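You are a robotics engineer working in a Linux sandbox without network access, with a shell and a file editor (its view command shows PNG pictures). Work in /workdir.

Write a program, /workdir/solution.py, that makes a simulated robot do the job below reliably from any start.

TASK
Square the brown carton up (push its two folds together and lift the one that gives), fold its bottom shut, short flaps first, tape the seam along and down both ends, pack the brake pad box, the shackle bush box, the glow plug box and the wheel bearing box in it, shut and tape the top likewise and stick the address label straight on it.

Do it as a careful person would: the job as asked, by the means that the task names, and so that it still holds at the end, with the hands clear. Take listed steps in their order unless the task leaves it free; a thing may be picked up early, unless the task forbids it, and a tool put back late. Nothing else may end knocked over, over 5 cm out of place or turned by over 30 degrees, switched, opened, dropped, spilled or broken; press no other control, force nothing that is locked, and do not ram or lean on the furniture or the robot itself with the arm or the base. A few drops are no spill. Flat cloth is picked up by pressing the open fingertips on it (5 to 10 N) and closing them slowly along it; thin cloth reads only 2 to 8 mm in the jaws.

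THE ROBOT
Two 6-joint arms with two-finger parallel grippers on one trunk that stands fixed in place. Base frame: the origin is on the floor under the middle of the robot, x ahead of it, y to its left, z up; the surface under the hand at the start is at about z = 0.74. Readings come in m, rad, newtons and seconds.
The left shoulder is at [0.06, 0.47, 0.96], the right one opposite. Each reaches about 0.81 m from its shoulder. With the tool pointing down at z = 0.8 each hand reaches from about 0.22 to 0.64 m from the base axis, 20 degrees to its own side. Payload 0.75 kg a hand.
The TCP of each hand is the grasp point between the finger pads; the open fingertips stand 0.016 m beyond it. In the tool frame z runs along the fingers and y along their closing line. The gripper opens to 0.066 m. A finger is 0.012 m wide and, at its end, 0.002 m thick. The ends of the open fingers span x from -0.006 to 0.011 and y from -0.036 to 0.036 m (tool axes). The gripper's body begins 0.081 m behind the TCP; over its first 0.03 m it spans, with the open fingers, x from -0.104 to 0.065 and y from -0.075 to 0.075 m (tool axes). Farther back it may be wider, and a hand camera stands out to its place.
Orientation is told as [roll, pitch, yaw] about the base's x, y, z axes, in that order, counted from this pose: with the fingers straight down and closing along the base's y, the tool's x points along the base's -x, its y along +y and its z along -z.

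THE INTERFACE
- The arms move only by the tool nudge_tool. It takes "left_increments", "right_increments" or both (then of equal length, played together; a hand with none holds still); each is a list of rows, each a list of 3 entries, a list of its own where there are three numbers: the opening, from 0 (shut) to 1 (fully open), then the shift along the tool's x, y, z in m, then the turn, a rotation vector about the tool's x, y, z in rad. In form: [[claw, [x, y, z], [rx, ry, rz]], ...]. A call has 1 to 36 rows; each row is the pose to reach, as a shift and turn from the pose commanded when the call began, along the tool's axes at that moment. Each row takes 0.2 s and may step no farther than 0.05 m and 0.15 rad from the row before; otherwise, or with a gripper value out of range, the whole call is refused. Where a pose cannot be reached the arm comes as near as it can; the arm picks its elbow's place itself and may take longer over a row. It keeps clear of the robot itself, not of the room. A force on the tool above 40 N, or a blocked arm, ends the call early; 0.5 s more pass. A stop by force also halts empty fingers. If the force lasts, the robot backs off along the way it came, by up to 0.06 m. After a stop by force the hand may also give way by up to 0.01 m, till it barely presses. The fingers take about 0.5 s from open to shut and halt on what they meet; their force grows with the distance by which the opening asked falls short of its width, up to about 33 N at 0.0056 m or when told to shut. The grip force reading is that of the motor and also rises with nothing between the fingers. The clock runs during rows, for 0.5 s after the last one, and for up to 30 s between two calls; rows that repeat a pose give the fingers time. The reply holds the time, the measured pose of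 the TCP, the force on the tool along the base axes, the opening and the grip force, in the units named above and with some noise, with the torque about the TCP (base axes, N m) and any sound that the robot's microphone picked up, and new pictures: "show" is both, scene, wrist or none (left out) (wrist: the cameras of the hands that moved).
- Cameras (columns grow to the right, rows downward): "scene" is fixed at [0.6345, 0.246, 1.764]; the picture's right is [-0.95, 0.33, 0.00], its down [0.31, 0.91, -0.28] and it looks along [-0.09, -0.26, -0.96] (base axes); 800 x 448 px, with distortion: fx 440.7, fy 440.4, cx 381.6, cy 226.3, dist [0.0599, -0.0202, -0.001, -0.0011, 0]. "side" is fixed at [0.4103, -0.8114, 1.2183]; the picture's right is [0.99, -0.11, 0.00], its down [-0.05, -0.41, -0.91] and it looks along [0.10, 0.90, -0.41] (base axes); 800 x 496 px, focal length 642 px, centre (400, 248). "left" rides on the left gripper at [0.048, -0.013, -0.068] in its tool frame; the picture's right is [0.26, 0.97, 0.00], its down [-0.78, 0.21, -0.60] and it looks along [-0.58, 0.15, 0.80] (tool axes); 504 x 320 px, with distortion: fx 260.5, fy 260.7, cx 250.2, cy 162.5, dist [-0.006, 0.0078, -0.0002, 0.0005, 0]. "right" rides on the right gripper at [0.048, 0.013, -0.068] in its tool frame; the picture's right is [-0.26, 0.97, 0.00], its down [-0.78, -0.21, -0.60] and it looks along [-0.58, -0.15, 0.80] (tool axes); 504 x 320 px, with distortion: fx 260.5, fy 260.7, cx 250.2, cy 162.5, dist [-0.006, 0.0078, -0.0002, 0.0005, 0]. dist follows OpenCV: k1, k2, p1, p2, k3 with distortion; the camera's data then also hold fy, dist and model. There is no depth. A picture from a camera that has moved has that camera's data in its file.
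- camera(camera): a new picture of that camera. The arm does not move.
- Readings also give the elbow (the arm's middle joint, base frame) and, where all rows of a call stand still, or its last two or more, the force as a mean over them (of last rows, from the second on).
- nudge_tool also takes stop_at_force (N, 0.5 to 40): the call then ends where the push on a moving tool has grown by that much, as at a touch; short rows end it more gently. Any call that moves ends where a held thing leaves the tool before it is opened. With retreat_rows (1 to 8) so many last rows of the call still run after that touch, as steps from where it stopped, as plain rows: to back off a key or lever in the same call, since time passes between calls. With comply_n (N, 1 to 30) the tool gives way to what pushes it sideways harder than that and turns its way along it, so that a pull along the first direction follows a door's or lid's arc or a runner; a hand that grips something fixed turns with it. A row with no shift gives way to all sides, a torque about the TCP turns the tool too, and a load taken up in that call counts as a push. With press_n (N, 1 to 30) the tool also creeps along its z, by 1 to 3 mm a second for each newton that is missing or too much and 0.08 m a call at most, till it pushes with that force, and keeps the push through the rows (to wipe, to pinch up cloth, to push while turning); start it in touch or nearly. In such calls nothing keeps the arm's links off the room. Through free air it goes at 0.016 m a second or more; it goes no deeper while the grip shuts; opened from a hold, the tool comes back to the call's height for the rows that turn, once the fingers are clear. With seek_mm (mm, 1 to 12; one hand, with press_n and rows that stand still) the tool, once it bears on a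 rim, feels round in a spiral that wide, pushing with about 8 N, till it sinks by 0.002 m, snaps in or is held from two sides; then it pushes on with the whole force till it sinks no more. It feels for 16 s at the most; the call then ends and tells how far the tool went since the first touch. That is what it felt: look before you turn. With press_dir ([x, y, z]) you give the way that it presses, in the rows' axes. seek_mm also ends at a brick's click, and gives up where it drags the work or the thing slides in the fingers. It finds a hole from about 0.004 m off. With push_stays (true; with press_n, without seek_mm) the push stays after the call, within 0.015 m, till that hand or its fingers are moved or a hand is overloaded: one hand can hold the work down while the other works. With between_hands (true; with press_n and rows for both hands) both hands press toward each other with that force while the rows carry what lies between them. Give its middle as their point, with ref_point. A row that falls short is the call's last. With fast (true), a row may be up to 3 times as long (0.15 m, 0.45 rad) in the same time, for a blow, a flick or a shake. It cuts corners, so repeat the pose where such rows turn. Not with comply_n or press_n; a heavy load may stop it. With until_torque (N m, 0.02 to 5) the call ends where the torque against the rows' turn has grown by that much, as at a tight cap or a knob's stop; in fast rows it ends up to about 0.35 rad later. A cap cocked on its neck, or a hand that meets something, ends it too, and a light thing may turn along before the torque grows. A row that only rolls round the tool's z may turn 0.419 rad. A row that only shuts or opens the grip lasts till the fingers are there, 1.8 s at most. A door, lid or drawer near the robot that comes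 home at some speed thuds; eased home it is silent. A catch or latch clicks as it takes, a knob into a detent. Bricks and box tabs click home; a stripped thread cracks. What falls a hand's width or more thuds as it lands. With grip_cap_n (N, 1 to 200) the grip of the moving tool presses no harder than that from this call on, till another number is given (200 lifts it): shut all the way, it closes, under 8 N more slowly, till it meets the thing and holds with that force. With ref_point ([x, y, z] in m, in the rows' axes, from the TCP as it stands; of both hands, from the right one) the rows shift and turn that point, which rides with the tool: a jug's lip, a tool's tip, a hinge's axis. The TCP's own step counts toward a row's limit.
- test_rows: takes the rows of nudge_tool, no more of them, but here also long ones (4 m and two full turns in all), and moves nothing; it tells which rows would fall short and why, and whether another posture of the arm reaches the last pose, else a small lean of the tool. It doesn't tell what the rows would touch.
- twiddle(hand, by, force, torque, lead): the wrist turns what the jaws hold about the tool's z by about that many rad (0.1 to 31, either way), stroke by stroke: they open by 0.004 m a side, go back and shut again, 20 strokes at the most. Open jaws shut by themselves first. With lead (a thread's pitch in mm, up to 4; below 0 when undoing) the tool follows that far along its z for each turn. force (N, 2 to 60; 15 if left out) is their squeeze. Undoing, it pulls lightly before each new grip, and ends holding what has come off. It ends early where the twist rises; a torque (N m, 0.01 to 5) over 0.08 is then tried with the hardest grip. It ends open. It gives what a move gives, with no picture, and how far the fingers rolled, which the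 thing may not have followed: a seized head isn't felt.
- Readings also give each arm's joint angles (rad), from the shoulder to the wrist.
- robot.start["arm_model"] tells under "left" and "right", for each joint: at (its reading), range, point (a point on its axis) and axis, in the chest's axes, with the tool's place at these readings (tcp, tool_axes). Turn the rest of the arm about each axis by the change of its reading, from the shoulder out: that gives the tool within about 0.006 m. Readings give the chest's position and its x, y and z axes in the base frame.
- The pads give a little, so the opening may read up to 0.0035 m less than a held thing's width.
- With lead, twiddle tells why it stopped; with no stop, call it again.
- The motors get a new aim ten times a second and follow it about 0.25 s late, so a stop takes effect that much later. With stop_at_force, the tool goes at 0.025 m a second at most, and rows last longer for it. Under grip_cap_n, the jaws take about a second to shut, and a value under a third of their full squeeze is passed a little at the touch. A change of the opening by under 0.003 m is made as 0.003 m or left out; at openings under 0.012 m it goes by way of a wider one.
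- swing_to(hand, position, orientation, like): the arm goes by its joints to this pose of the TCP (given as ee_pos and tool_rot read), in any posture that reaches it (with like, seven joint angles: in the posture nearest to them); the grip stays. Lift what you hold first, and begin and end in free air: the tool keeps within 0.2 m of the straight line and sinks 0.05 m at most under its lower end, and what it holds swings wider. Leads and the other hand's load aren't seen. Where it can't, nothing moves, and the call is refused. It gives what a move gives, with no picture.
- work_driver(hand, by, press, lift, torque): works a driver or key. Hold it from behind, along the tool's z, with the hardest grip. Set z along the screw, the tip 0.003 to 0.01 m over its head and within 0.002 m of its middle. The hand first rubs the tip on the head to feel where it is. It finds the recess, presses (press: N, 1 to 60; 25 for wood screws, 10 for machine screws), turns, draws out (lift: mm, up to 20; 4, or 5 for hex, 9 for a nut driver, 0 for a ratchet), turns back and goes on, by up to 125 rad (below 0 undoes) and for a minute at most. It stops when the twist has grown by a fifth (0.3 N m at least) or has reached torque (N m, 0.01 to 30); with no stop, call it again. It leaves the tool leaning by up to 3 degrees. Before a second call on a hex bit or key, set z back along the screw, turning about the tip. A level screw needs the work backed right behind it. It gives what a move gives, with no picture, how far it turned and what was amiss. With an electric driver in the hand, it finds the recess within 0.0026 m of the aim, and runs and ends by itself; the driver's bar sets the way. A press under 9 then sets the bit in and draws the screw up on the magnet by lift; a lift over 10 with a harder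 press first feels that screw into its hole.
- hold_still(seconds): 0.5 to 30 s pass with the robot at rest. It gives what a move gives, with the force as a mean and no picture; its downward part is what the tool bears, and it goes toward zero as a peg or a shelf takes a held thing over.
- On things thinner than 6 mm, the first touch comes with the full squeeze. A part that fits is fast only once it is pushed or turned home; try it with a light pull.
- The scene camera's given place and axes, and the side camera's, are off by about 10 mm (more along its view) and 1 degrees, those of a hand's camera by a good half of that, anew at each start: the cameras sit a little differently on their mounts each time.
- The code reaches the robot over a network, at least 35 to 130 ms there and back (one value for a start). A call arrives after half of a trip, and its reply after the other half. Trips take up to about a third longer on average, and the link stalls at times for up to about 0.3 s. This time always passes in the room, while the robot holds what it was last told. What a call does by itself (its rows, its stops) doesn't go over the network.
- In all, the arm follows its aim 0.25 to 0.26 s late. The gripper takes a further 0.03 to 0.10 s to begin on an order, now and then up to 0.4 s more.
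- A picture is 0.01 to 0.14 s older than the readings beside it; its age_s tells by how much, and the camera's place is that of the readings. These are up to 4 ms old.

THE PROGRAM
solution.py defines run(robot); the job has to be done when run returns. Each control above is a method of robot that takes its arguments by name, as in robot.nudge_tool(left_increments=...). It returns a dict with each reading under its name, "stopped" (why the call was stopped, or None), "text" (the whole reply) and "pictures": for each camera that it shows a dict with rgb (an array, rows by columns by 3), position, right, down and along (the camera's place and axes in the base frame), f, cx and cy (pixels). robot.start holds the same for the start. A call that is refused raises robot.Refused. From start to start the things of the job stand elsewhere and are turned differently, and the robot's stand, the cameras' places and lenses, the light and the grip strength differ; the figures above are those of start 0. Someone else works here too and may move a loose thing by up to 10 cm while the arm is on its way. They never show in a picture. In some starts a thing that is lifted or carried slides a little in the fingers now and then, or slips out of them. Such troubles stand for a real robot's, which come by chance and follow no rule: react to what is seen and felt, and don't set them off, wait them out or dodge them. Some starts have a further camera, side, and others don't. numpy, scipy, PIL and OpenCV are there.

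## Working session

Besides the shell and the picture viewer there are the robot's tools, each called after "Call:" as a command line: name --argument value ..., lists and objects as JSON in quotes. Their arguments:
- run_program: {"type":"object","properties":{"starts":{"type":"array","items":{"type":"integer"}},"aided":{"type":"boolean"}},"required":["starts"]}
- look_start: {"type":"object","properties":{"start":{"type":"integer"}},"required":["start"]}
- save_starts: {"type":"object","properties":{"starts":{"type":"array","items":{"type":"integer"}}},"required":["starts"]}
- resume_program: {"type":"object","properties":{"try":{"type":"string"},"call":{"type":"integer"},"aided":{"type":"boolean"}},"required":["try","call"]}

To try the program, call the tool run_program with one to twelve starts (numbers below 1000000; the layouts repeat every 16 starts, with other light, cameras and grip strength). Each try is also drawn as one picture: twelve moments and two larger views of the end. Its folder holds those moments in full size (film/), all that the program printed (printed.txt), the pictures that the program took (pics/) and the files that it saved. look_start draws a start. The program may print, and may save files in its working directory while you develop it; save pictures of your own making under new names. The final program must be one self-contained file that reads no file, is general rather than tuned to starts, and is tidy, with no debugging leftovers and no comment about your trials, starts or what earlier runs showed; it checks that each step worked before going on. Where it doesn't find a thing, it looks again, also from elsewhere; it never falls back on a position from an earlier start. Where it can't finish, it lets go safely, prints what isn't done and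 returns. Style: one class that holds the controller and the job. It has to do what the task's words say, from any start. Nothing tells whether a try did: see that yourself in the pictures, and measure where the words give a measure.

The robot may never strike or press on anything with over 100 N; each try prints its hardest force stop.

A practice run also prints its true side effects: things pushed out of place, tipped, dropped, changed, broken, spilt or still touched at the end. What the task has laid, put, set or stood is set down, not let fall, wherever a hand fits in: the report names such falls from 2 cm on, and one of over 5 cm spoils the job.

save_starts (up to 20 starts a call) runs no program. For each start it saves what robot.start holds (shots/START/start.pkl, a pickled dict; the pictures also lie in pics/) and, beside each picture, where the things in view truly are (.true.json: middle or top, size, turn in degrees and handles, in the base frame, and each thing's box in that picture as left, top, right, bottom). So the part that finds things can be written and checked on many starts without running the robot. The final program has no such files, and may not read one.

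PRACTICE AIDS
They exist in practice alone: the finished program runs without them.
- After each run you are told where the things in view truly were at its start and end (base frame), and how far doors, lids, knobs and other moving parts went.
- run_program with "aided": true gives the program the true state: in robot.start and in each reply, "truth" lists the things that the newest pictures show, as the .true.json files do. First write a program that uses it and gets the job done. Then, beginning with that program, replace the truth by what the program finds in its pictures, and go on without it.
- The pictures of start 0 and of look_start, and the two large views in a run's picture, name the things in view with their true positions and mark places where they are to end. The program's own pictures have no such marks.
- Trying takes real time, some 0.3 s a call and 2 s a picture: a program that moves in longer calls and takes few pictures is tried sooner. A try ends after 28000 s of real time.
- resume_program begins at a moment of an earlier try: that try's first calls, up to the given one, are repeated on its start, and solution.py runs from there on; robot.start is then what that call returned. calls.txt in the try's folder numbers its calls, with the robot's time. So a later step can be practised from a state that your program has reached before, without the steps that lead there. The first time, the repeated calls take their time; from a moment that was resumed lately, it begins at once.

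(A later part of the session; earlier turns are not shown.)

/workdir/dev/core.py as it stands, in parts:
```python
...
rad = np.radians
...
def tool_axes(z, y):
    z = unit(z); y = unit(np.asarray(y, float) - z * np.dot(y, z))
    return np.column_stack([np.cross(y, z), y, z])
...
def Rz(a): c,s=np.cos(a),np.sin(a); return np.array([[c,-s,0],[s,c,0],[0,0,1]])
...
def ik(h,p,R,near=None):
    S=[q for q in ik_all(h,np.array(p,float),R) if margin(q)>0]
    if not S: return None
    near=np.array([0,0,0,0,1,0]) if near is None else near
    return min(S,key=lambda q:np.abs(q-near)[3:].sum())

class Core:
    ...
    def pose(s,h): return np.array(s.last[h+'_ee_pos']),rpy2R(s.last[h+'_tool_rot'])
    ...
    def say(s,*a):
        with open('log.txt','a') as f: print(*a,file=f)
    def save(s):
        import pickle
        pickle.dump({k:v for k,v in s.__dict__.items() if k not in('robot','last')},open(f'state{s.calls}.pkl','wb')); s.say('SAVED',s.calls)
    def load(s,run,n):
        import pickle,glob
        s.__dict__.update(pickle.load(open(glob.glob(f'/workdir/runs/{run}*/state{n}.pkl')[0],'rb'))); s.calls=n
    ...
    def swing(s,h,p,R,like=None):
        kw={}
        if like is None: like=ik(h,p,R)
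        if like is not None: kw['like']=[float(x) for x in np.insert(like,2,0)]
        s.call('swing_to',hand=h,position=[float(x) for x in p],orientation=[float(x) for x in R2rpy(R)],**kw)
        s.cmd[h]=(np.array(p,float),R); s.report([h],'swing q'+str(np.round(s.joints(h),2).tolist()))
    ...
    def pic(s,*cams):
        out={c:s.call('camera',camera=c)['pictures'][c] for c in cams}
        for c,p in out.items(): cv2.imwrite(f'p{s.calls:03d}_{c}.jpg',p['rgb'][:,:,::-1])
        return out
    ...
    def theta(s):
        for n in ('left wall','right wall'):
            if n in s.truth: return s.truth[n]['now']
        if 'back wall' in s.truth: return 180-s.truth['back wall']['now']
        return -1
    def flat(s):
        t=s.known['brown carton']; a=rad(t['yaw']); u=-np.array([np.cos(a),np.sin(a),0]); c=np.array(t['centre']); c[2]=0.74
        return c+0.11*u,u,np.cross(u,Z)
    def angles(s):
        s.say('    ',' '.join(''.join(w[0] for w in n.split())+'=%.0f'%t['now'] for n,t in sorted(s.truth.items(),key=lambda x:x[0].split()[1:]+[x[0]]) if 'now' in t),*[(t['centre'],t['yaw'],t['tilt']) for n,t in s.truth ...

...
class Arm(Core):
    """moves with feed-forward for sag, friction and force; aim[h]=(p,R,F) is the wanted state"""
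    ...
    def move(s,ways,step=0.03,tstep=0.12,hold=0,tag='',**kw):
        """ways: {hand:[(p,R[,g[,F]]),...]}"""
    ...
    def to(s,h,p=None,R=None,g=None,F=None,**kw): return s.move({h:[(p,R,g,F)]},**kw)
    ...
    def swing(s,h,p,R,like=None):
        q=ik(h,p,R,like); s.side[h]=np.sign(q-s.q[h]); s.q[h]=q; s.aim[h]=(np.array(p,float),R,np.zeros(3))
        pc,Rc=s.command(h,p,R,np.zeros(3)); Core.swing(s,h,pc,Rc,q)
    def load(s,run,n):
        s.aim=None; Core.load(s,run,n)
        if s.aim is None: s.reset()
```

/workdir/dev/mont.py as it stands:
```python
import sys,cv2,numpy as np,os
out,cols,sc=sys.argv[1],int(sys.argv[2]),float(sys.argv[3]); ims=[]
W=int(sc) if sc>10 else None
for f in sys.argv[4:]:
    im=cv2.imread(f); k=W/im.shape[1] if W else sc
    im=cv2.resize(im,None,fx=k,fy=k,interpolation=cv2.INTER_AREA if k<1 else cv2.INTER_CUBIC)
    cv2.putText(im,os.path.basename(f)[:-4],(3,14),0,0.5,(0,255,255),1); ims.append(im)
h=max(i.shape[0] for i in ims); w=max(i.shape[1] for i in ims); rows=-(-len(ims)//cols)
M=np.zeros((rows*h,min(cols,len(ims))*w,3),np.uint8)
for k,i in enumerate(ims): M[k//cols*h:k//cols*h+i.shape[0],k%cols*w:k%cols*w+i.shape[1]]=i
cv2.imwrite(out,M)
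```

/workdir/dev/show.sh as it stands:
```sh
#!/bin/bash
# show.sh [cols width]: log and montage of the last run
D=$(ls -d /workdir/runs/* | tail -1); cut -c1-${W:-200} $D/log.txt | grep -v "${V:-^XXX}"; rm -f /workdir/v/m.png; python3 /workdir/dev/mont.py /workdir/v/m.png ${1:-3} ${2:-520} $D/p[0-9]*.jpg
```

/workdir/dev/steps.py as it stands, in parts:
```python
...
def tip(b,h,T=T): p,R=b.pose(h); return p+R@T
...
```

Call:
resume_program --try "035_start12" --call 29 --aided true

```text
start 12: the program ran to its end; ended at 80 s after 17 calls; force stops 0; side effects: none; picture: runs/036_start12/film.png
truly, at the start (base frame, m): brown carton middle [0.455, -0.025, 0.742], turned -90.0 degrees; brake pad box middle [0.33, 0.177, 0.759], turned -94.0 degrees; brown carton inside top [0.41, -0.025, 0.818], turned -90.0 degrees; shackle bush box middle [0.678, 0.224, 0.76], turned 68.0 degrees; glow plug box middle [0.415, 0.177, 0.752], turned -91.0 degrees; wheel bearing box middle [0.542, 0.268, 0.751], turned 94.0 degrees; address label middle [0.39, 0.317, 0.815], turned -90.0 degrees; brown carton front bottom flap middle [0.366, -0.025, 0.742], turned to 0.0 degrees (shut 90.0, open 0.0); brown carton left bottom flap middle [0.37, 0.01, 0.748], turned to 0.0 degrees (shut 90.0, open 0.0); brown carton back bottom flap middle [0.366, -0.175, 0.751], turned to 0.0 degrees (shut 90.0, open 0.0); brown carton left wall middle [0.455, 0.01, 0.748], turned to 2.0 degrees (shut 90.0, open 0.0); brown carton back wall middle [0.455, -0.175, 0.751], turned to 178.0 degrees (shut 90.0, open 0.0); brown carton right bottom flap middle [0.37, -0.21, 0.744], turned to -0.0 degrees (shut 90.0, open 0.0); brown carton right wall middle [0.455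, -0.21, 0.744], turned to 2.0 degrees (shut 90.0, open 0.0); brown carton left top flap middle [0.54, 0.01, 0.748], turned to 0.0 degrees (shut 90.0, open 0.0); brown carton front top flap middle [0.544, -0.025, 0.742], turned to 0.0 degrees (shut 90.0, open 0.0)
truly, at the end (base frame, m): brown carton middle [0.482, -0.015, 0.742], turned -92.0 degrees; brake pad box middle [0.33, 0.177, 0.759], turned -94.0 degrees; brown carton inside top [0.437, -0.013, 0.818], turned -92.0 degrees; shackle bush box middle [0.678, 0.224, 0.76], turned 68.0 degrees; glow plug box middle [0.415, 0.177, 0.752], turned -91.0 degrees; wheel bearing box middle [0.542, 0.268, 0.751], turned 94.0 degrees; address label middle [0.39, 0.317, 0.815], turned -90.0 degrees; brown carton left bottom flap middle [0.399, 0.04, 0.791], turned to 1.1 degrees (shut 90.0, open 0.0); brown carton left wall middle [0.484, 0.037, 0.791], turned to 38.0 degrees (shut 90.0, open 0.0); brown carton front bottom flap middle [0.393, -0.012, 0.742], turned to 0.1 degrees (shut 90.0, open 0.0); brown carton right wall middle [0.476, -0.185, 0.788], turned to 38.0 degrees (shut 90.0, open 0.0); brown carton right bottom flap middle [0.391, -0.182, 0.788], turned to -0.0 degrees (shut 90.0, open 0.0); brown carton back wall middle [0.478, -0.133, 0.838], turned to 142.0 degrees (shut 90.0, open 0.0); brown carton back bottom flap middle [0.389, -0.13, 0.838], turned to 0.1 degrees (shut 90.0, open 0.0); red tape gun middle [0.459, -0.381, 0.769], turned 2.0 degrees; brown carton right top flap middle [0.561, -0.188, 0.788], turned to -0.0 degrees (shut 90.0, open 0.0)
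truly, parts that move: brown carton front bottom flap turns from 90 (shut) to 0 (open) degrees: 0 at the start, 0 to 0.1 on the way, 0.1 at the end; brown carton left bottom flap turns from 90 (shut) to 0 (open) degrees: 0 at the start, 0 to 1.1 on the way, 1.1 at the end; brown carton back bottom flap turns from 90 (shut) to 0 (open) degrees: 0 at the start, 0 to 0.1 on the way, 0.1 at the end; brown carton left wall turns from 90 (shut) to 0 (open) degrees: 2 at the start, 2 to 103.8 on the way, 38 at the end; brown carton back wall turns from 90 (shut) to 0 (open) degrees: 178 at the start, 76.2 to 178 on the way, 142 at the end; brown carton right bottom flap turns from 90 (shut) to 0 (open) degrees: -0 at the start, -0 to -0 on the way, -0 at the end; brown carton right wall turns from 90 (shut) to 0 (open) degrees: 2 at the start, 2 to 103.8 on the way, 38 at the end; brown carton left top flap turns from 90 (shut) to 0 (open) degrees: 0 at the start, 0 to 0 on the way, 0 at the end
```

```bash
cd /workdir; dev/show.sh 4 400
```

```text
30 t64  r:[0.442,-0.194,0.902] e[-1,2,-1] F[-7,-10,1] o0.000
     bbf=0 fbf=0 lbf=0 rbf=-0 btf=0 ltf=0 rtf=-0 bw=102 lw=78 rw=78 ([0.474, -0.045, 0.742], -93.0, 0)
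32 t65  l:[0.458,0.09,0.886] e[3,-3,9] F[-1,0,-4] o0.000
[ 0.61061212  0.56031962  2.17709612 -0.87820712 -0.97399215  0.32385959]
33 t68 swing q[0.61,0.43,2.19,-0.95,-0.9,0.44] l:[0.371,0.098,0.883] e[-1,1,-2] F[5,-3,-4] o0.000
34 t70  l:[0.378,0.021,0.843] e[0,-1,-2] F[-3,4,2] o0.000
     bbf=0 fbf=0 lbf=1 rbf=-0 btf=0 ltf=0 rtf=-0 bw=137 lw=43 rw=43 ([0.481, -0.014, 0.742], -92.0, 0)
36 t72  l:[0.41,0.002,0.843] e[1,0,-2] F[-2,4,2] o0.000
     bbf=0 fbf=0 lbf=1 rbf=-0 btf=0 ltf=0 rtf=-0 bw=141 lw=39 rw=39 ([0.483, -0.015, 0.742], -92.0, 0)
38 t73  l:[0.432,0.005,0.843] e[-1,1,-1] F[-2,5,3] o0.000
     bbf=0 fbf=0 lbf=1 rbf=-0 btf=0 ltf=0 bw=141 lw=39 rw=39 ([0.483, -0.015, 0.742], -92.0, 0)
SAVED 40
41 t76  l:[0.371,0.087,0.843] e[-1,0,-2] F[4,-2,-4] o0.000
     bbf=0 fbf=0 lbf=1 rbf=-0 btf=0 rtf=-0 bw=142 lw=38 rw=38 ([0.482, -0.015, 0.742], -92.0, 0)
SAVED 42
43 t78  r:[0.443,-0.216,0.915] e[1,1,10] F[8,8,-1] o0.000
     bbf=0 fbf=0 lbf=1 rbf=-0 btf=0 rtf=-0 bw=142 lw=38 rw=38 ([0.482, -0.015, 0.742], -92.0, 0)
45 t80  r:[0.442,-0.272,0.92] e[2,5,7] F[6,7,-1] o0.000
     bbf=0 fbf=0 lbf=1 rbf=-0 rtf=-0 bw=142 lw=38 rw=38 ([0.482, -0.015, 0.742], -92.0, 0)
```

View /workdir/v/m.png

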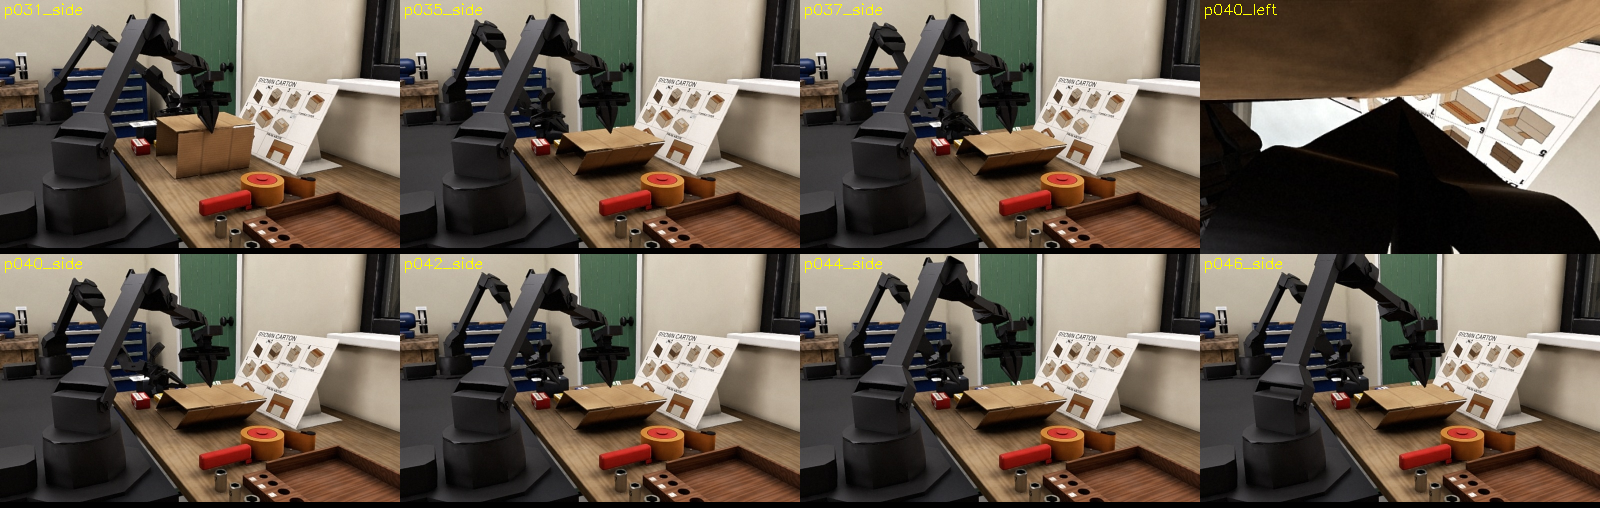

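```bash
cd /workdir; cat > solution.py <<'EOF'
import sys; sys.path.insert(0,'/workdir/dev')
from steps import *
def run(robot):
    b=Arm(robot); b.load('035',25); LF,u,v=b.flat(); T=np.array([0.005,0,0.016])
    def look(*c): b.pic(*(c or ('side',))); b.angles()
    p,R=b.pose('right'); b.to('right',p+0.004*u-0.006*Z,F=-16*Z,hold=1,step=0.005); look()
    a=b.aim['left']; b.move({'left':[(a[0]+0.025*u,None,0,0*Z),(a[0]+0.03*u+0.12*Z,None)]},hold=1); look(); b.save(); LF,u,v=b.flat()
    H=LF-0.0505*v-0.002*u+0.095*Z
    d=lambda f:-v*np.cos(rad(f))-u*np.sin(rad(f)); n=lambda f:u*np.cos(rad(f))-v*np.sin(rad(f))
    def left(f,off=0.003,r=0.05,az=None):
        az=rad(np.interp(f,[0,90,130],[15,45,60]) if az is None else az); el=rad(18)
        z=(-u*np.cos(az)+v*np.sin(az))*np.cos(el)-Z*np.sin(el); R=tool_axes(z,np.cross(z,-Z))
        if R[2,0]>0: R=R@Rz(np.pi)
        return (H+r*d(f)+off*n(f)-R@T,R,0)
    p,R,_=left(0,0.04); b.say(ik('left',p,R)); b.swing('left',p+0.04*Z,R)
    b.move({'left':[left(0,0.04),left(0)]+[left(f) for f in (15,30,45)]},step=0.015,hold=1); look()
    if b.theta()<70: return
    b.move({'left':[left(f) for f in (60,75,90)]},step=0.015,hold=1); look()
    b.move({'left':[left(f) for f in (105,120)]},step=0.015,hold=1); look('side','left'); b.save()
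    b.move({'left':[left(f) for f in (105,90,70,50,30,10,0)]+[left(0,0.03)]},step=0.02,hold=1); look(); b.save()
    a=b.aim['right']; b.to('right',a[0]-0.02*u+0.003*Z,F=0*Z,hold=1); look()
    b.to('right',a[0]-0.08*u+0.01*Z,F=0*Z,hold=1,step=0.01); look()
EOF
```

```text
(no output)
```

Call:
resume_program --try "035_start12" --call 25 --aided true

```text
start 12: the program ran to its end; ended at 78 s after 18 calls; force stops 0; side effects: none; picture: runs/037_start12/film.png
truly, at the start (base frame, m): brown carton middle [0.455, -0.025, 0.742], turned -90.0 degrees; brake pad box middle [0.33, 0.177, 0.759], turned -94.0 degrees; brown carton inside top [0.41, -0.025, 0.818], turned -90.0 degrees; shackle bush box middle [0.678, 0.224, 0.76], turned 68.0 degrees; glow plug box middle [0.415, 0.177, 0.752], turned -91.0 degrees; wheel bearing box middle [0.542, 0.268, 0.751], turned 94.0 degrees; address label middle [0.39, 0.317, 0.815], turned -90.0 degrees; brown carton front bottom flap middle [0.366, -0.025, 0.742], turned to 0.0 degrees (shut 90.0, open 0.0); brown carton left bottom flap middle [0.37, 0.01, 0.748], turned to 0.0 degrees (shut 90.0, open 0.0); brown carton back bottom flap middle [0.366, -0.175, 0.751], turned to 0.0 degrees (shut 90.0, open 0.0); brown carton left wall middle [0.455, 0.01, 0.748], turned to 2.0 degrees (shut 90.0, open 0.0); brown carton back wall middle [0.455, -0.175, 0.751], turned to 178.0 degrees (shut 90.0, open 0.0); brown carton right bottom flap middle [0.37, -0.21, 0.744], turned to -0.0 degrees (shut 90.0, open 0.0); brown carton right wall middle [0.455, -0.21, 0.744], turned to 2.0 degrees (shut 90.0, open 0.0); brown carton left top flap middle [0.54, 0.01, 0.748], turned to 0.0 degrees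 (shut 90.0, open 0.0); brown carton front top flap middle [0.544, -0.025, 0.742], turned to 0.0 degrees (shut 90.0, open 0.0)
truly, at the end (base frame, m): brown carton middle [0.482, -0.018, 0.743], turned -96.0 degrees; brake pad box middle [0.33, 0.177, 0.759], turned -94.0 degrees; brown carton inside top [0.439, -0.014, 0.821], turned -96.0 degrees; shackle bush box middle [0.678, 0.224, 0.76], turned 68.0 degrees; glow plug box middle [0.415, 0.177, 0.752], turned -91.0 degrees; wheel bearing box middle [0.542, 0.268, 0.751], turned 94.0 degrees; address label middle [0.39, 0.317, 0.815], turned -90.0 degrees; brown carton left bottom flap middle [0.404, 0.043, 0.795], turned to 6.2 degrees (shut 90.0, open 0.0); brown carton left wall middle [0.489, 0.036, 0.796], turned to 41.5 degrees (shut 90.0, open 0.0); brown carton front bottom flap middle [0.394, -0.009, 0.743], turned to -3.0 degrees (shut 90.0, open 0.0); brown carton right wall middle [0.465, -0.185, 0.793], turned to 41.5 degrees (shut 90.0, open 0.0); red tape gun middle [0.459, -0.381, 0.769], turned 2.0 degrees; brown carton right bottom flap middle [0.381, -0.176, 0.795], turned to -0.0 degrees (shut 90.0, open 0.0); brown carton back wall middle [0.472, -0.13, 0.846], turned to 138.5 degrees (shut 90.0, open 0.0); brown carton back bottom flap middle [0.384, -0.121, 0.848], turned to 0.0 degrees (shut 90.0, open 0.0); brown carton right top flap middle [0.549, -0.194, 0.792], turned to -0.0 degrees (shut 90.0, open 0.0)
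truly, parts that move: brown carton front bottom flap turns from 90 (shut) to 0 (open) degrees: 0 at the start, -3 to 0.1 on the way, -3 at the end; brown carton left bottom flap turns from 90 (shut) to 0 (open) degrees: 0 at the start, 0 to 24.2 on the way, 6.2 at the end; brown carton back bottom flap turns from 90 (shut) to 0 (open) degrees: 0 at the start, 0 to 0 on the way, 0 at the end; brown carton left wall turns from 90 (shut) to 0 (open) degrees: 2 at the start, 2 to 92 on the way, 41.5 at the end; brown carton back wall turns from 90 (shut) to 0 (open) degrees: 178 at the start, 88 to 178 on the way, 138.5 at the end; brown carton right bottom flap turns from 90 (shut) to 0 (open) degrees: -0 at the start, -0 to -0 on the way, -0 at the end; brown carton right wall turns from 90 (shut) to 0 (open) degrees: 2 at the start, 2 to 92 on the way, 41.5 at the end; brown carton left top flap turns from 90 (shut) to 0 (open) degrees: 0 at the start, 0 to 0 on the way, 0 at the end
```

```bash
cd /workdir; dev/show.sh 4 400
```

```text
26 t60  r:[0.439,-0.222,0.897] e[0,-1,3] F[-7,-10,14] o0.000
     bbf=0 fbf=0 lbf=0 rbf=-0 ftf=0 ltf=0 rtf=-0 bw=88 lw=92 rw=92 ([0.465, -0.095, 0.746], -91.0, 2)
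28 t62  l:[0.453,0.067,0.884] e[3,-4,11] F[0,0,-4] o0.000
     bbf=0 lbf=0 rbf=-0 btf=0 ltf=0 rtf=-0 bw=98 lw=82 rw=82 ([0.469, -0.065, 0.742], -93.0, 0)
SAVED 29
[ 0.58823574  0.56197841  2.1724886  -0.92291637 -0.98447777  0.33840421]
30 t66 swing q[0.59,0.44,2.19,-0.99,-0.92,0.44] l:[0.372,0.101,0.883] e[-2,0,-2] F[4,-4,-4] o0.000
31 t68  l:[0.381,0.033,0.841] e[3,6,-4] F[-7,12,5] o0.000
     bbf=0 fbf=-0 lbf=18 rbf=-0 btf=0 ltf=0 rtf=-0 bw=99 lw=81 rw=81 ([0.48, -0.071, 0.742], -94.0, 0)
33 t70  l:[0.424,0.025,0.835] e[15,19,-10] F[-5,16,5] o0.000
     bbf=0 fbf=-0 lbf=24 rbf=-0 btf=0 ltf=0 rtf=-0 bw=96 lw=84 rw=84 ([0.494, -0.088, 0.742], -99.0, 0)
35 t71  l:[0.446,0.023,0.838] e[13,15,-7] F[-2,11,2] o0.000
     bbf=0 fbf=0 lbf=23 rbf=-0 ltf=0 rtf=-0 bw=94 lw=86 rw=86 ([0.506, -0.096, 0.742], -105.0, 0)
SAVED 37
38 t74  l:[0.371,0.092,0.842] e[-2,0,-2] F[3,-3,-4] o0.000
     bbf=0 fbf=-3 lbf=9 rbf=-0 btf=0 rtf=-0 bw=123 lw=57 rw=57 ([0.482, -0.02, 0.743], -96.0, 1)
SAVED 39
40 t76  r:[0.44,-0.237,0.906] e[2,4,9] F[7,6,-1] o0.000
     bbf=0 fbf=-3 lbf=6 rbf=-0 btf=0 rtf=-0 bw=138 lw=42 rw=42 ([0.482, -0.018, 0.743], -96.0, 1)
42 t78  r:[0.435,-0.298,0.912] e[1,2,8] F[5,5,0] o0.000
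     bbf=0 fbf=-3 lbf=6 rbf=-0 rtf=-0 bw=138 lw=42 rw=42 ([0.482, -0.018, 0.743], -96.0, 1)
```

View /workdir/v/m.png

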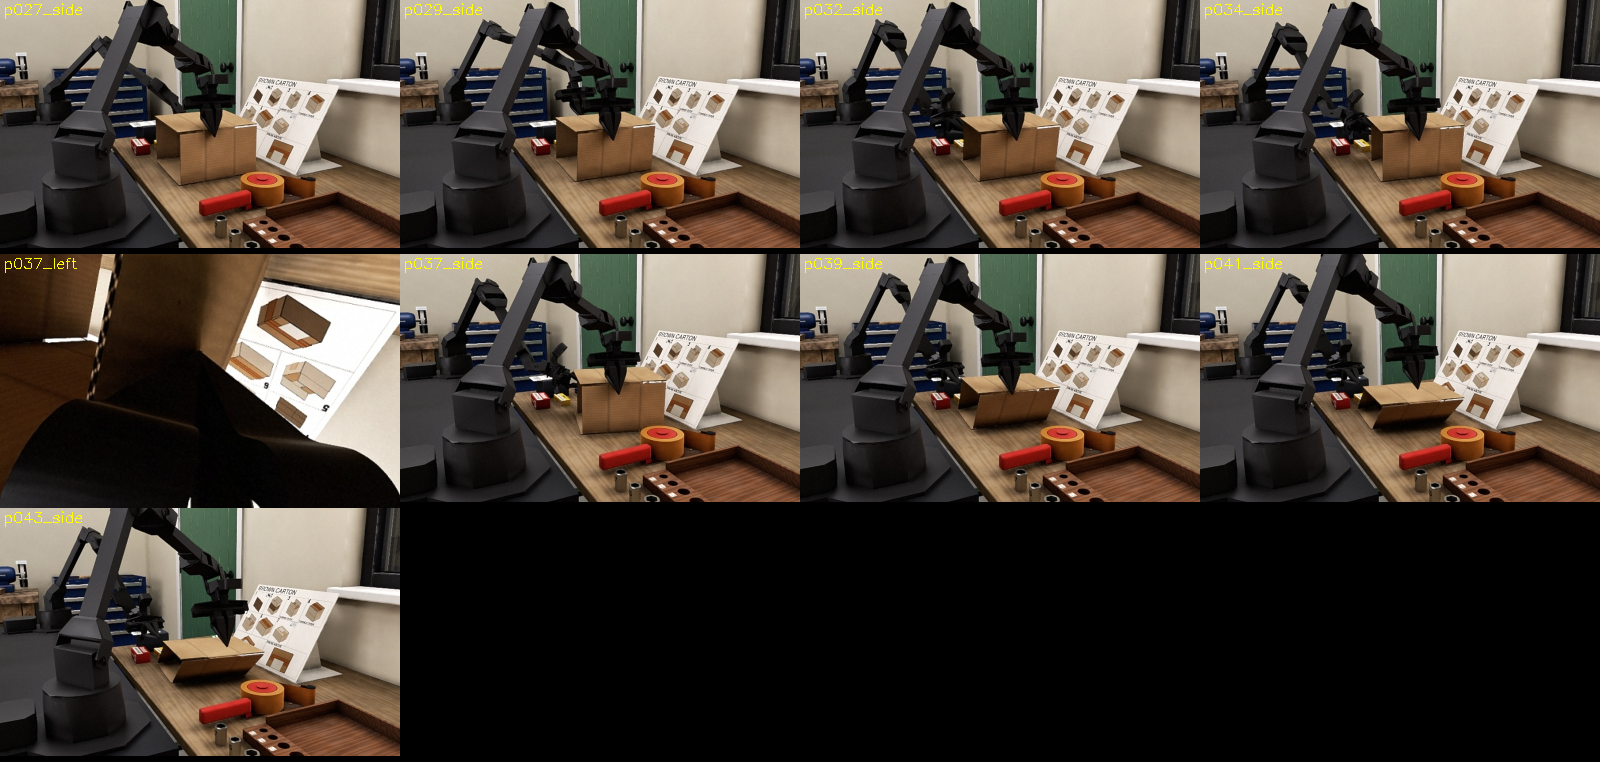

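```bash
cd /workdir; cat > solution.py <<'EOF'
import sys; sys.path.insert(0,'/workdir/dev')
from steps import *
def run(robot):
    b=Arm(robot); b.load('037',29); LF,u,v=b.flat(); T=np.array([0.005,0,0.016])
    def look(*c): b.pic(*(c or ('side',))); b.angles()
    for k in range(3):
        a=b.aim['right']; b.to('right',a[0]+0.15*rad(91-b.theta())*u,F=-25*Z,hold=1,step=0.005); look()
        if abs(b.theta()-91)<1.5: break
    b.save(); LF,u,v=b.flat()
    H=LF-0.0505*v-0.002*u+0.095*Z
    d=lambda f:-v*np.cos(rad(f))-u*np.sin(rad(f)); n=lambda f:u*np.cos(rad(f))-v*np.sin(rad(f))
    def left(f,off=0.003,r=0.055,az=None):
        az=rad(np.interp(f,[0,90,130],[15,45,60]) if az is None else az); el=rad(18)
        z=(-u*np.cos(az)+v*np.sin(az))*np.cos(el)-Z*np.sin(el); R=tool_axes(z,np.cross(z,-Z))
        if R[2,0]>0: R=R@Rz(np.pi)
        return (H+r*d(f)+off*n(f)-R@T,R,0)
    p,R,_=left(0,0.04); b.swing('left',p+0.04*Z,R)
    b.move({'left':[left(0,0.04),left(0),left(15)]},step=0.015,hold=1); look()
    b.move({'left':[left(f) for f in (30,45)]},step=0.015,hold=1); look()
    if b.theta()<70: return
    b.move({'left':[left(f) for f in (60,75,90)]},step=0.015,hold=1); look()
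    b.move({'left':[left(f) for f in (105,120)]},step=0.015,hold=1); look('side','left'); b.save()
    b.move({'left':[left(f) for f in (105,90,70,50,30,10,0)]+[left(0,0.03)]},step=0.02,hold=1); look(); b.save()
    a=b.aim['right']; b.to('right',a[0]-0.02*u+0.003*Z,F=0*Z,hold=1); look()
    b.to('right',a[0]-0.08*u+0.01*Z,F=0*Z,hold=1,step=0.01); look()
EOF
```

```text
(no output)
```

Call:
resume_program --try "037_start12" --call 4 --aided true

```text
start 12: the program ran to its end; ended at 33 s after 12 calls; force stops 0; side effects: carton back is still touched; picture: runs/038_start12/film.png
truly, at the start (base frame, m): brown carton middle [0.455, -0.025, 0.742], turned -90.0 degrees; brake pad box middle [0.33, 0.177, 0.759], turned -94.0 degrees; brown carton inside top [0.41, -0.025, 0.818], turned -90.0 degrees; shackle bush box middle [0.678, 0.224, 0.76], turned 68.0 degrees; glow plug box middle [0.415, 0.177, 0.752], turned -91.0 degrees; wheel bearing box middle [0.542, 0.268, 0.751], turned 94.0 degrees; address label middle [0.39, 0.317, 0.815], turned -90.0 degrees; brown carton front bottom flap middle [0.366, -0.025, 0.742], turned to 0.0 degrees (shut 90.0, open 0.0); brown carton left bottom flap middle [0.37, 0.01, 0.748], turned to 0.0 degrees (shut 90.0, open 0.0); brown carton back bottom flap middle [0.366, -0.175, 0.751], turned to 0.0 degrees (shut 90.0, open 0.0); brown carton left wall middle [0.455, 0.01, 0.748], turned to 2.0 degrees (shut 90.0, open 0.0); brown carton back wall middle [0.455, -0.175, 0.751], turned to 178.0 degrees (shut 90.0, open 0.0); brown carton right bottom flap middle [0.37, -0.21, 0.744], turned to -0.0 degrees (shut 90.0, open 0.0); brown carton right wall middle [0.455, -0.21, 0.744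], turned to 2.0 degrees (shut 90.0, open 0.0); brown carton left top flap middle [0.54, 0.01, 0.748], turned to 0.0 degrees (shut 90.0, open 0.0); brown carton front top flap middle [0.544, -0.025, 0.742], turned to 0.0 degrees (shut 90.0, open 0.0)
truly, at the end (base frame, m): brown carton middle [0.469, -0.007, 0.742], turned -90.0 degrees; brake pad box middle [0.33, 0.177, 0.759], turned -94.0 degrees; brown carton inside top [0.425, -0.007, 0.818], turned -90.0 degrees; shackle bush box middle [0.678, 0.224, 0.76], turned 68.0 degrees; glow plug box middle [0.415, 0.177, 0.752], turned -91.0 degrees; wheel bearing box middle [0.542, 0.268, 0.751], turned 94.0 degrees; address label middle [0.39, 0.317, 0.815], turned -90.0 degrees; brown carton left wall middle [0.469, 0.028, 0.748], turned to 2.0 degrees (shut 90.0, open 0.0); brown carton back wall middle [0.469, -0.157, 0.751], turned to 178.0 degrees (shut 90.0, open 0.0); brown carton front top flap middle [0.558, -0.007, 0.742], turned to 0.1 degrees (shut 90.0, open 0.0); brown carton front bottom flap middle [0.38, -0.007, 0.742], turned to 0.1 degrees (shut 90.0, open 0.0); brown carton left bottom flap middle [0.384, 0.028, 0.748], turned to 0.0 degrees (shut 90.0, open 0.0); brown carton left top flap middle [0.554, 0.028, 0.748], turned to 0.0 degrees (shut 90.0, open 0.0); brown carton back top flap middle [0.558, -0.157, 0.751], turned to 0.1 degrees (shut 90.0, open 0.0); brown carton back bottom flap middle [0.381, -0.157, 0.751], turned to 0.1 degrees (shut 90.0, open 0.0); brown carton right wall middle [0.47, -0.193, 0.744], turned to 2.0 degrees (shut 90.0, open 0.0)
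truly, parts that move: brown carton front bottom flap turns from 90 (shut) to 0 (open) degrees: 0 at the start, 0 to 0.1 on the way, 0.1 at the end; brown carton left bottom flap turns from 90 (shut) to 0 (open) degrees: 0 at the start, 0 to 0 on the way, 0 at the end; brown carton back bottom flap turns from 90 (shut) to 0 (open) degrees: 0 at the start, 0 to 0.1 on the way, 0.1 at the end; brown carton left wall turns from 90 (shut) to 0 (open) degrees: 2 at the start, 2 to 12.1 on the way, 2 at the end; brown carton back wall turns from 90 (shut) to 0 (open) degrees: 178 at the start, 167.9 to 178 on the way, 178 at the end; brown carton right bottom flap turns from 90 (shut) to 0 (open) degrees: -0 at the start, -0 to -0 on the way, -0 at the end; brown carton right wall turns from 90 (shut) to 0 (open) degrees: 2 at the start, 2 to 12.1 on the way, 2 at the end; brown carton left top flap turns from 90 (shut) to 0 (open) degrees: 0 at the start, 0 to 0 on the way, 0 at the end
```

```bash
cd /workdir; cat runs/037*/calls.txt | tail -20 | tr '\n' ';'; dev/show.sh 4 400
```

```text
24 58.3 s nudge_tool;25 58.4 s camera;26 60.1 s nudge_tool;27 60.2 s camera;28 62.4 s nudge_tool;29 62.5 s camera;30 65.5 s swing_to;31 68.2 s nudge_tool;32 68.3 s camera;33 69.8 s nudge_tool;34 69.9 s camera;35 71.1 s nudge_tool;36 71.2 s camera;37 71.4 s camera;38 74.0 s nudge_tool;39 74.1 s camera;40 75.8 s nudge_tool;41 75.9 s camera;42 78.2 s nudge_tool;43 78.3 s camera;30 t14  r:[0.45,-0.291,0.786] e[10,-92,-108] F[3,-1,0] o0.000 stopped in row 6 (right hand): the arm was blocked (hand on something outside); the commanded pose is now the 
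     bbf=0 lbf=0 rbf=-0 ltf=0 rtf=-0 bw=175 lw=5 rw=5 ([0.464, -0.023, 0.748], -90.0, 3)
33 t24  r:[0.467,-0.088,0.766] e[5,-22,-20] F[-8,-14,12] o0.000
     bbf=0 fbf=0 lbf=0 btf=0 ftf=0 ltf=0 bw=178 lw=2 rw=2 ([0.468, -0.017, 0.742], -90.0, 0)
   UNREACHABLE right [ 0.464 -0.032  0.786]
   UNREACHABLE right [ 0.464 -0.027  0.786]
   UNREACHABLE right [ 0.464 -0.022  0.786]
   UNREACHABLE right [ 0.464 -0.017  0.786]
   UNREACHABLE right [ 0.465 -0.012  0.786]
   UNREACHABLE right [ 0.465 -0.007  0.786]
   UNREACHABLE right [ 0.465 -0.002  0.786]
   UNREACHABLE right [0.465 0.003 0.786]
   UNREACHABLE right [0.466 0.008 0.786]
   UNREACHABLE right [0.466 0.013 0.786]
   UNREACHABLE right [0.466 0.018 0.786]
   UNREACHABLE right [0.466 0.023 0.786]
   UNREACHABLE right [0.467 0.028 0.786]
   UNREACHABLE right [0.467 0.033 0.786]
   UNREACHABLE right [0.467 0.038 0.786]
   UNREACHABLE right [0.467 0.043 0.786]
   UNREACHABLE right [0.468 0.047 0.786]
   UNREACHABLE right [0.468 0.052 0.786]
   UNREACHABLE right [0.468 0.057 0.786]
   UNREACHABLE right [0.469 0.062 0.786]
   UNREACHABLE right [0.469 0.067 0.786]
   UNREACHABLE right [0.469 0.072 0.786]
   UNREACHABLE right [0.469 0.077 0.786]
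   UNREACHABLE right [0.47  0.082 0.786]
   UNREACHABLE right [0.47  0.087 0.786]
   UNREACHABLE right [0.47  0.092 0.786]
   UNREACHABLE right [0.47  0.097 0.786]
   UNREACHABLE right [0.471 0.102 0.786]
   UNREACHABLE right [0.471 0.107 0.786]
   UNREACHABLE right [0.471 0.112 0.786]
   UNREACHABLE right [0.471 0.117 0.786]
   UNREACHABLE right [0.472 0.122 0.786]
   UNREACHABLE right [0.472 0.127 0.786]
   UNREACHABLE right [0.472 0.132 0.786]
   UNREACHABLE right [0.472 0.137 0.786]
   UNREACHABLE right [0.473 0.142 0.786]
   UNREACHABLE right [0.473 0.146 0.786]
   UNREACHABLE right [0.473 0.151 0.786]
   UNREACHABLE right [0.473 0.156 0.786]
   UNREACHABLE right [0.474 0.161 0.786]
   UNREACHABLE right [0.474 0.166 0.786]
35 t26  r:[0.473,-0.066,0.766] e[-1,-232,-20] F[6,-2,15] o0.000 right hand out of reach, approached as far as the arm can: row 6 (row 6: joint 2 at its end (1 is at the shoul
     bbf=0 fbf=0 lbf=0 btf=0 ftf=0 ltf=0 bw=178 lw=2 rw=2 ([0.47, -0.015, 0.742], -89.0, 0)
SAVED 36
37 t29 swing q[0.53,0.36,2.36,-0.92,-0.97,0.35] l:[0.357,0.144,0.883] e[-1,0,-2] F[3,-2,-4] o0.000
38 t32  l:[0.361,0.093,0.846] e[2,0,1] F[-2,3,2] o0.000
     bbf=0 fbf=0 lbf=0 btf=0 ftf=0 ltf=0 bw=178 lw=2 rw=2 ([0.469, -0.007, 0.742], -90.0, 0)
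40 t33  l:[0.371,0.066,0.846] e[1,-1,1] F[-2,4,2] o0.000
     bbf=0 fbf=0 lbf=0 btf=0 ftf=0 ltf=0 bw=178 lw=2 rw=2 ([0.469, -0.007, 0.742], -90.0, 0)
```

Call:
resume_program --try "037_start12" --call 29 --aided true

```text
start 12: the program ran to its end; ended at 86 s after 22 calls; force stops 0; side effects: parcel label is still touched; picture: runs/039_start12/film.png
truly, at the start (base frame, m): brown carton middle [0.455, -0.025, 0.742], turned -90.0 degrees; brake pad box middle [0.33, 0.177, 0.759], turned -94.0 degrees; brown carton inside top [0.41, -0.025, 0.818], turned -90.0 degrees; shackle bush box middle [0.678, 0.224, 0.76], turned 68.0 degrees; glow plug box middle [0.415, 0.177, 0.752], turned -91.0 degrees; wheel bearing box middle [0.542, 0.268, 0.751], turned 94.0 degrees; address label middle [0.39, 0.317, 0.815], turned -90.0 degrees; brown carton front bottom flap middle [0.366, -0.025, 0.742], turned to 0.0 degrees (shut 90.0, open 0.0); brown carton left bottom flap middle [0.37, 0.01, 0.748], turned to 0.0 degrees (shut 90.0, open 0.0); brown carton back bottom flap middle [0.366, -0.175, 0.751], turned to 0.0 degrees (shut 90.0, open 0.0); brown carton left wall middle [0.455, 0.01, 0.748], turned to 2.0 degrees (shut 90.0, open 0.0); brown carton back wall middle [0.455, -0.175, 0.751], turned to 178.0 degrees (shut 90.0, open 0.0); brown carton right bottom flap middle [0.37, -0.21, 0.744], turned to -0.0 degrees (shut 90.0, open 0.0); brown carton right wall middle [0.455, -0.21, 0.744], turned to 2.0 degrees (shut 90.0, open 0.0); brown carton left top flap middle [0.54, 0.01, 0.748], turned to 0.0 degrees (shut 90.0, open 0.0); brown carton front top flap middle [0.544, -0.025, 0.742], turned to 0.0 degrees (shut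 90.0, open 0.0)
truly, at the end (base frame, m): brown carton middle [0.573, 0.039, 0.742], turned -95.0 degrees; brake pad box middle [0.33, 0.177, 0.759], turned -94.0 degrees; brown carton inside top [0.528, 0.043, 0.818], turned -95.0 degrees; shackle bush box middle [0.678, 0.224, 0.76], turned 68.0 degrees; glow plug box middle [0.439, 0.204, 0.752], turned -65.0 degrees; wheel bearing box middle [0.542, 0.268, 0.751], turned 94.0 degrees; address label middle [0.39, 0.317, 0.815], turned -90.0 degrees; brown carton right bottom flap middle [0.472, -0.123, 0.788], turned to 0.4 degrees (shut 90.0, open 0.0); label feeder middle [0.416, 0.317, 0.777], turned -90.0 degrees; brown carton back bottom flap middle [0.473, -0.072, 0.835], turned to 1.6 degrees (shut 90.0, open 0.0); brown carton left bottom flap middle [0.493, 0.098, 0.79], turned to 1.6 degrees (shut 90.0, open 0.0); brown carton right wall middle [0.556, -0.131, 0.788], turned to 37.2 degrees (shut 90.0, open 0.0); brown carton back wall middle [0.561, -0.08, 0.836], turned to 142.8 degrees (shut 90.0, open 0.0); brown carton front bottom flap middle [0.484, 0.047, 0.742], turned to 0.2 degrees (shut 90.0, open 0.0); red tape gun middle [0.459, -0.381, 0.769], turned 2.0 degrees; brown carton right top flap middle [0.641, -0.139, 0.787], turned to -0.0 degrees (shut 90.0, open 0.0)
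truly, parts that move: brown carton front bottom flap turns from 90 (shut) to 0 (open) degrees: 0 at the start, 0 to 0.9 on the way, 0.2 at the end; brown carton left bottom flap turns from 90 (shut) to 0 (open) degrees: 0 at the start, 0 to 7.1 on the way, 1.6 at the end; brown carton back bottom flap turns from 90 (shut) to 0 (open) degrees: 0 at the start, 0 to 3.1 on the way, 1.6 at the end; brown carton left wall turns from 90 (shut) to 0 (open) degrees: 2 at the start, 2 to 92 on the way, 71.6 at the end; brown carton back wall turns from 90 (shut) to 0 (open) degrees: 178 at the start, 88 to 178 on the way, 142.8 at the end; brown carton right bottom flap turns from 90 (shut) to 0 (open) degrees: -0 at the start, -0 to 0.8 on the way, 0.4 at the end; brown carton right wall turns from 90 (shut) to 0 (open) degrees: 2 at the start, 2 to 92 on the way, 37.2 at the end; brown carton left top flap turns from 90 (shut) to 0 (open) degrees: 0 at the start, 0 to 0 on the way, 0 at the end
```

```bash
cd /workdir; sed -i 's/^D=.*; cut/D=$(ls -d \/workdir\/runs\/* | tail -1); awk '"'"'!(\/UNREACH\/ \&\& p){print} {p=\/UNREACH\/}'"'"' $D\/log.txt | cut/; s/{W:-200} $D\/log.txt/{W:-200}/' dev/show.sh; cat dev/show.sh; dev/show.sh 4 400
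```

```text
#!/bin/bash
# show.sh [cols width]: log and montage of the last run
D=$(ls -d /workdir/runs/* | tail -1); awk '!(/UNREACH/ && p){print} {p=/UNREACH/}' $D/log.txt | cut -c1-${W:-200} | grep -v "${V:-^XXX}"; rm -f /workdir/v/m.png; python3 /workdir/dev/mont.py /workdir/v/m.png ${1:-3} ${2:-520} $D/p[0-9]*.jpg
30 t64  r:[0.437,-0.203,0.879] e[-3,-4,-15] F[-6,-11,6] o0.000
     bbf=0 fbf=0 lbf=0 rbf=-0 btf=0 ltf=0 rtf=-0 bw=102 lw=78 rw=78 ([0.471, -0.032, 0.742], -93.0, 0)
32 t67  r:[0.438,-0.164,0.873] e[-3,-1,-21] F[-6,-10,3] o0.000
     bbf=0 lbf=2 rbf=-0 btf=0 ltf=0 rtf=-0 bw=121 lw=59 rw=59 ([0.484, 0.04, 0.742], -94.0, 0)
   UNREACHABLE right [ 0.444 -0.123  0.894]
34 t69  r:[0.456,-0.147,0.882] e[10,-68,-12] F[-3,-10,4] o0.000 right hand out of reach, approached as far as the arm can: row 8 (row 8: joint 2, 5 at its end (1 is at the sh
     bbf=0 lbf=3 rbf=-0 btf=0 ltf=0 rtf=-0 bw=116 lw=64 rw=64 ([0.493, 0.045, 0.742], -90.0, 0)
SAVED 35
36 t72 swing q[0.28,0.35,2.35,-1.2,-1.07,0.42] l:[0.383,0.206,0.888] e[-1,0,3] F[2,-2,0] o0.000
37 t75  l:[0.382,0.155,0.842] e[-2,0,-3] F[2,-1,-4] o0.000
     bbf=2 fbf=1 lbf=5 rbf=0 rtf=-0 bw=108 lw=72 rw=72 ([0.543, 0.057, 0.743], -85.0, 1)
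39 t76  l:[0.396,0.127,0.844] e[1,-1,-1] F[-1,2,3] o0.000
     bbf=2 fbf=1 lbf=5 rbf=0 rtf=-0 bw=108 lw=72 rw=72 ([0.543, 0.057, 0.743], -85.0, 1)
41 t78  l:[0.421,0.105,0.841] e[-9,-3,-3] F[-6,6,3] o0.000
     bbf=2 fbf=0 lbf=7 rbf=1 ltf=0 rtf=-0 bw=109 lw=71 rw=71 ([0.552, 0.051, 0.742], -88.0, 0)
43 t79  l:[0.454,0.108,0.842] e[-2,-3,-2] F[-4,4,3] o0.000
     bbf=3 fbf=0 lbf=3 rbf=0 ltf=0 rtf=-0 bw=108 lw=72 rw=72 ([0.572, 0.039, 0.742], -95.0, 0)
SAVED 45
46 t82  l:[0.379,0.188,0.847] e[-5,-8,2] F[3,-8,-4] o0.000
     bbf=3 fbf=0 lbf=3 rbf=0 rtf=-0 bw=108 lw=72 rw=72 ([0.572, 0.039, 0.742], -95.0, 0)
SAVED 47
48 t83  r:[0.461,-0.148,0.91] e[5,18,24] F[-2,-3,0] o0.000
     bbf=2 fbf=0 lbf=2 rbf=0 btf=0 rtf=-0 bw=143 rw=37 ([0.573, 0.039, 0.742], -95.0, 0)
50 t86  r:[0.46,-0.207,0.908] e[4,20,16] F[8,8,-1] o0.000
     bbf=2 fbf=0 lbf=2 rbf=0 rtf=-0 bw=143 rw=37 ([0.573, 0.039, 0.742], -95.0, 0)
```

```bash
cd /workdir; cat > solution.py <<'EOF'
import sys; sys.path.insert(0,'/workdir/dev')
from steps import *
def run(robot):
    b=Arm(robot); b.load('029',25); LF,u,v=b.flat(); T=np.array([0.0095,0,0.016])
    def look(*c): b.pic(*(c or ('side',))); b.angles()
    pr,Rr=b.pose('right'); l0=tip(b,'left',T); LF=LF-0.016*v
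    b.move({'right':[(pr-0.015*u,Rr,0),(pr-0.025*u+0.1*Z,Rr)]},step=0.02)
    th0=25
    e=lambda th:-u*np.cos(rad(th))+Z*np.sin(rad(th))
    al=rad(15); RR=tool_axes(-Z*np.cos(al)+u*np.sin(al),u); A=np.array([0.005,0.033,0.016])
    sh=lambda th:-u*0.06*np.clip((th-40)/35,0,1)
    def right(th,d=0*Z,F=0*Z): return (LF-0.22*u+sh(th)+0.007*Z+0.15*e(th)+np.interp(th,[25,75,90],[0.068,0.066,0.062])*u+d-RR@A,RR,1,F)
    def left(th,F,r=0,tl=None):
        tl=rad(np.clip(th-50,20,30) if tl is None else tl); R=tool_axes(-Z*np.cos(tl)-u*np.sin(tl),-v)
        return (l0+sh(th)+r*e(th)-R@T,R,0,F)
    b.move({'right':[right(th0,0.05*Z-0.03*u),right(th0,-0.02*u-0.002*Z)]},step=0.02,hold=1); look()
    b.move({'left':[left(th0,-1*u-6*Z)],'right':[right(th0,-0.002*Z,2*u)]},step=0.01,hold=1); look()
    ths=(30,40,50,60)
    b.move({'left':[left(t,-1*u-5*Z) for t in ths],'right':[right(t,-0.002*Z,2*u) for t in ths]},step=0.012,hold=1); look()
    ths=(68,75,82)
    b.move({'left':[left(t,-1*u-4*Z) for t in ths],'right':[right(t,-0.002*Z,1*u) for t in ths]},step=0.012,hold=1); look(); b.save()
    b.move({'right':[right(88,0*Z,1*u-8*Z),right(90,0*Z,1*u-16*Z)]},step=0.005,hold=1); look()
    a=b.aim['left']; b.move({'left':[(a[0]+0.02*u+0.004*Z,None,0,0*Z),(a[0]+0.03*u+0.12*Z,None)]},hold=1); look(); b.save()
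EOF
```

```text
(no output)
```

Call:
resume_program --try "029_start12" --call 25 --aided true

```text
start 12: the program ran to its end; ended at 95 s after 13 calls; force stops 0; side effects: carton right is still touched; picture: runs/040_start12/film.png
truly, at the start (base frame, m): brown carton middle [0.455, -0.025, 0.742], turned -90.0 degrees; brake pad box middle [0.33, 0.177, 0.759], turned -94.0 degrees; brown carton inside top [0.41, -0.025, 0.818], turned -90.0 degrees; shackle bush box middle [0.678, 0.224, 0.76], turned 68.0 degrees; glow plug box middle [0.415, 0.177, 0.752], turned -91.0 degrees; wheel bearing box middle [0.542, 0.268, 0.751], turned 94.0 degrees; address label middle [0.39, 0.317, 0.815], turned -90.0 degrees; brown carton front bottom flap middle [0.366, -0.025, 0.742], turned to 0.0 degrees (shut 90.0, open 0.0); brown carton left bottom flap middle [0.37, 0.01, 0.748], turned to 0.0 degrees (shut 90.0, open 0.0); brown carton back bottom flap middle [0.366, -0.175, 0.751], turned to 0.0 degrees (shut 90.0, open 0.0); brown carton left wall middle [0.455, 0.01, 0.748], turned to 2.0 degrees (shut 90.0, open 0.0); brown carton back wall middle [0.455, -0.175, 0.751], turned to 178.0 degrees (shut 90.0, open 0.0); brown carton right bottom flap middle [0.37, -0.21, 0.744], turned to -0.0 degrees (shut 90.0, open 0.0); brown carton right wall middle [0.455, -0.21, 0.744], turned to 2.0 degrees (shut 90.0, open 0.0); brown carton left top flap middle [0.54, 0.01, 0.748], turned to 0.0 degrees (shut 90.0, open 0.0); brown carton front top flap middle [0.544, -0.025, 0.742], turned to 0.0 degrees (shut 90.0, open 0.0)
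truly, at the end (base frame, m): brown carton middle [0.467, 0.003, 0.756], turned -92.0 degrees; brake pad box middle [0.33, 0.177, 0.759], turned -94.0 degrees; brown carton inside top [0.423, 0.015, 0.832], turned -92.0 degrees; shackle bush box middle [0.678, 0.224, 0.76], turned 68.0 degrees; glow plug box middle [0.415, 0.177, 0.752], turned -91.0 degrees; wheel bearing box middle [0.542, 0.268, 0.751], turned 94.0 degrees; address label middle [0.39, 0.317, 0.815], turned -90.0 degrees; brown carton right wall middle [0.461, -0.154, 0.829], turned to 43.5 degrees (shut 90.0, open 0.0); brown carton left wall middle [0.469, 0.067, 0.803], turned to 43.5 degrees (shut 90.0, open 0.0); brown carton back wall middle [0.463, -0.09, 0.876], turned to 136.5 degrees (shut 90.0, open 0.0); brown carton left bottom flap middle [0.384, 0.07, 0.803], turned to 0.0 degrees (shut 90.0, open 0.0); brown carton right bottom flap middle [0.376, -0.151, 0.829], turned to -0.0 degrees (shut 90.0, open 0.0); brown carton right top flap middle [0.546, -0.157, 0.829], turned to -0.0 degrees (shut 90.0, open 0.0); brown carton back bottom flap middle [0.374, -0.087, 0.876], turned to 0.0 degrees (shut 90.0, open 0.0); brown carton back top flap middle [0.552, -0.094, 0.876], turned to 0.0 degrees (shut 90.0, open 0.0); brown carton left top flap middle [0.554, 0.064, 0.803], turned to 0.0 degrees (shut 90.0, open 0.0)
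truly, parts that move: brown carton front bottom flap turns from 90 (shut) to 0 (open) degrees: 0 at the start, 0 to 0.1 on the way, 0.1 at the end; brown carton left bottom flap turns from 90 (shut) to 0 (open) degrees: 0 at the start, 0 to 0 on the way, 0 at the end; brown carton back bottom flap turns from 90 (shut) to 0 (open) degrees: 0 at the start, 0 to 0 on the way, 0 at the end; brown carton left wall turns from 90 (shut) to 0 (open) degrees: 2 at the start, 2 to 72.6 on the way, 43.5 at the end; brown carton back wall turns from 90 (shut) to 0 (open) degrees: 178 at the start, 107.5 to 178 on the way, 136.5 at the end; brown carton right bottom flap turns from 90 (shut) to 0 (open) degrees: -0 at the start, -0 to -0 on the way, -0 at the end; brown carton right wall turns from 90 (shut) to 0 (open) degrees: 2 at the start, 2 to 72.6 on the way, 43.5 at the end; brown carton left top flap turns from 90 (shut) to 0 (open) degrees: 0 at the start, 0 to 0 on the way, 0 at the end
```

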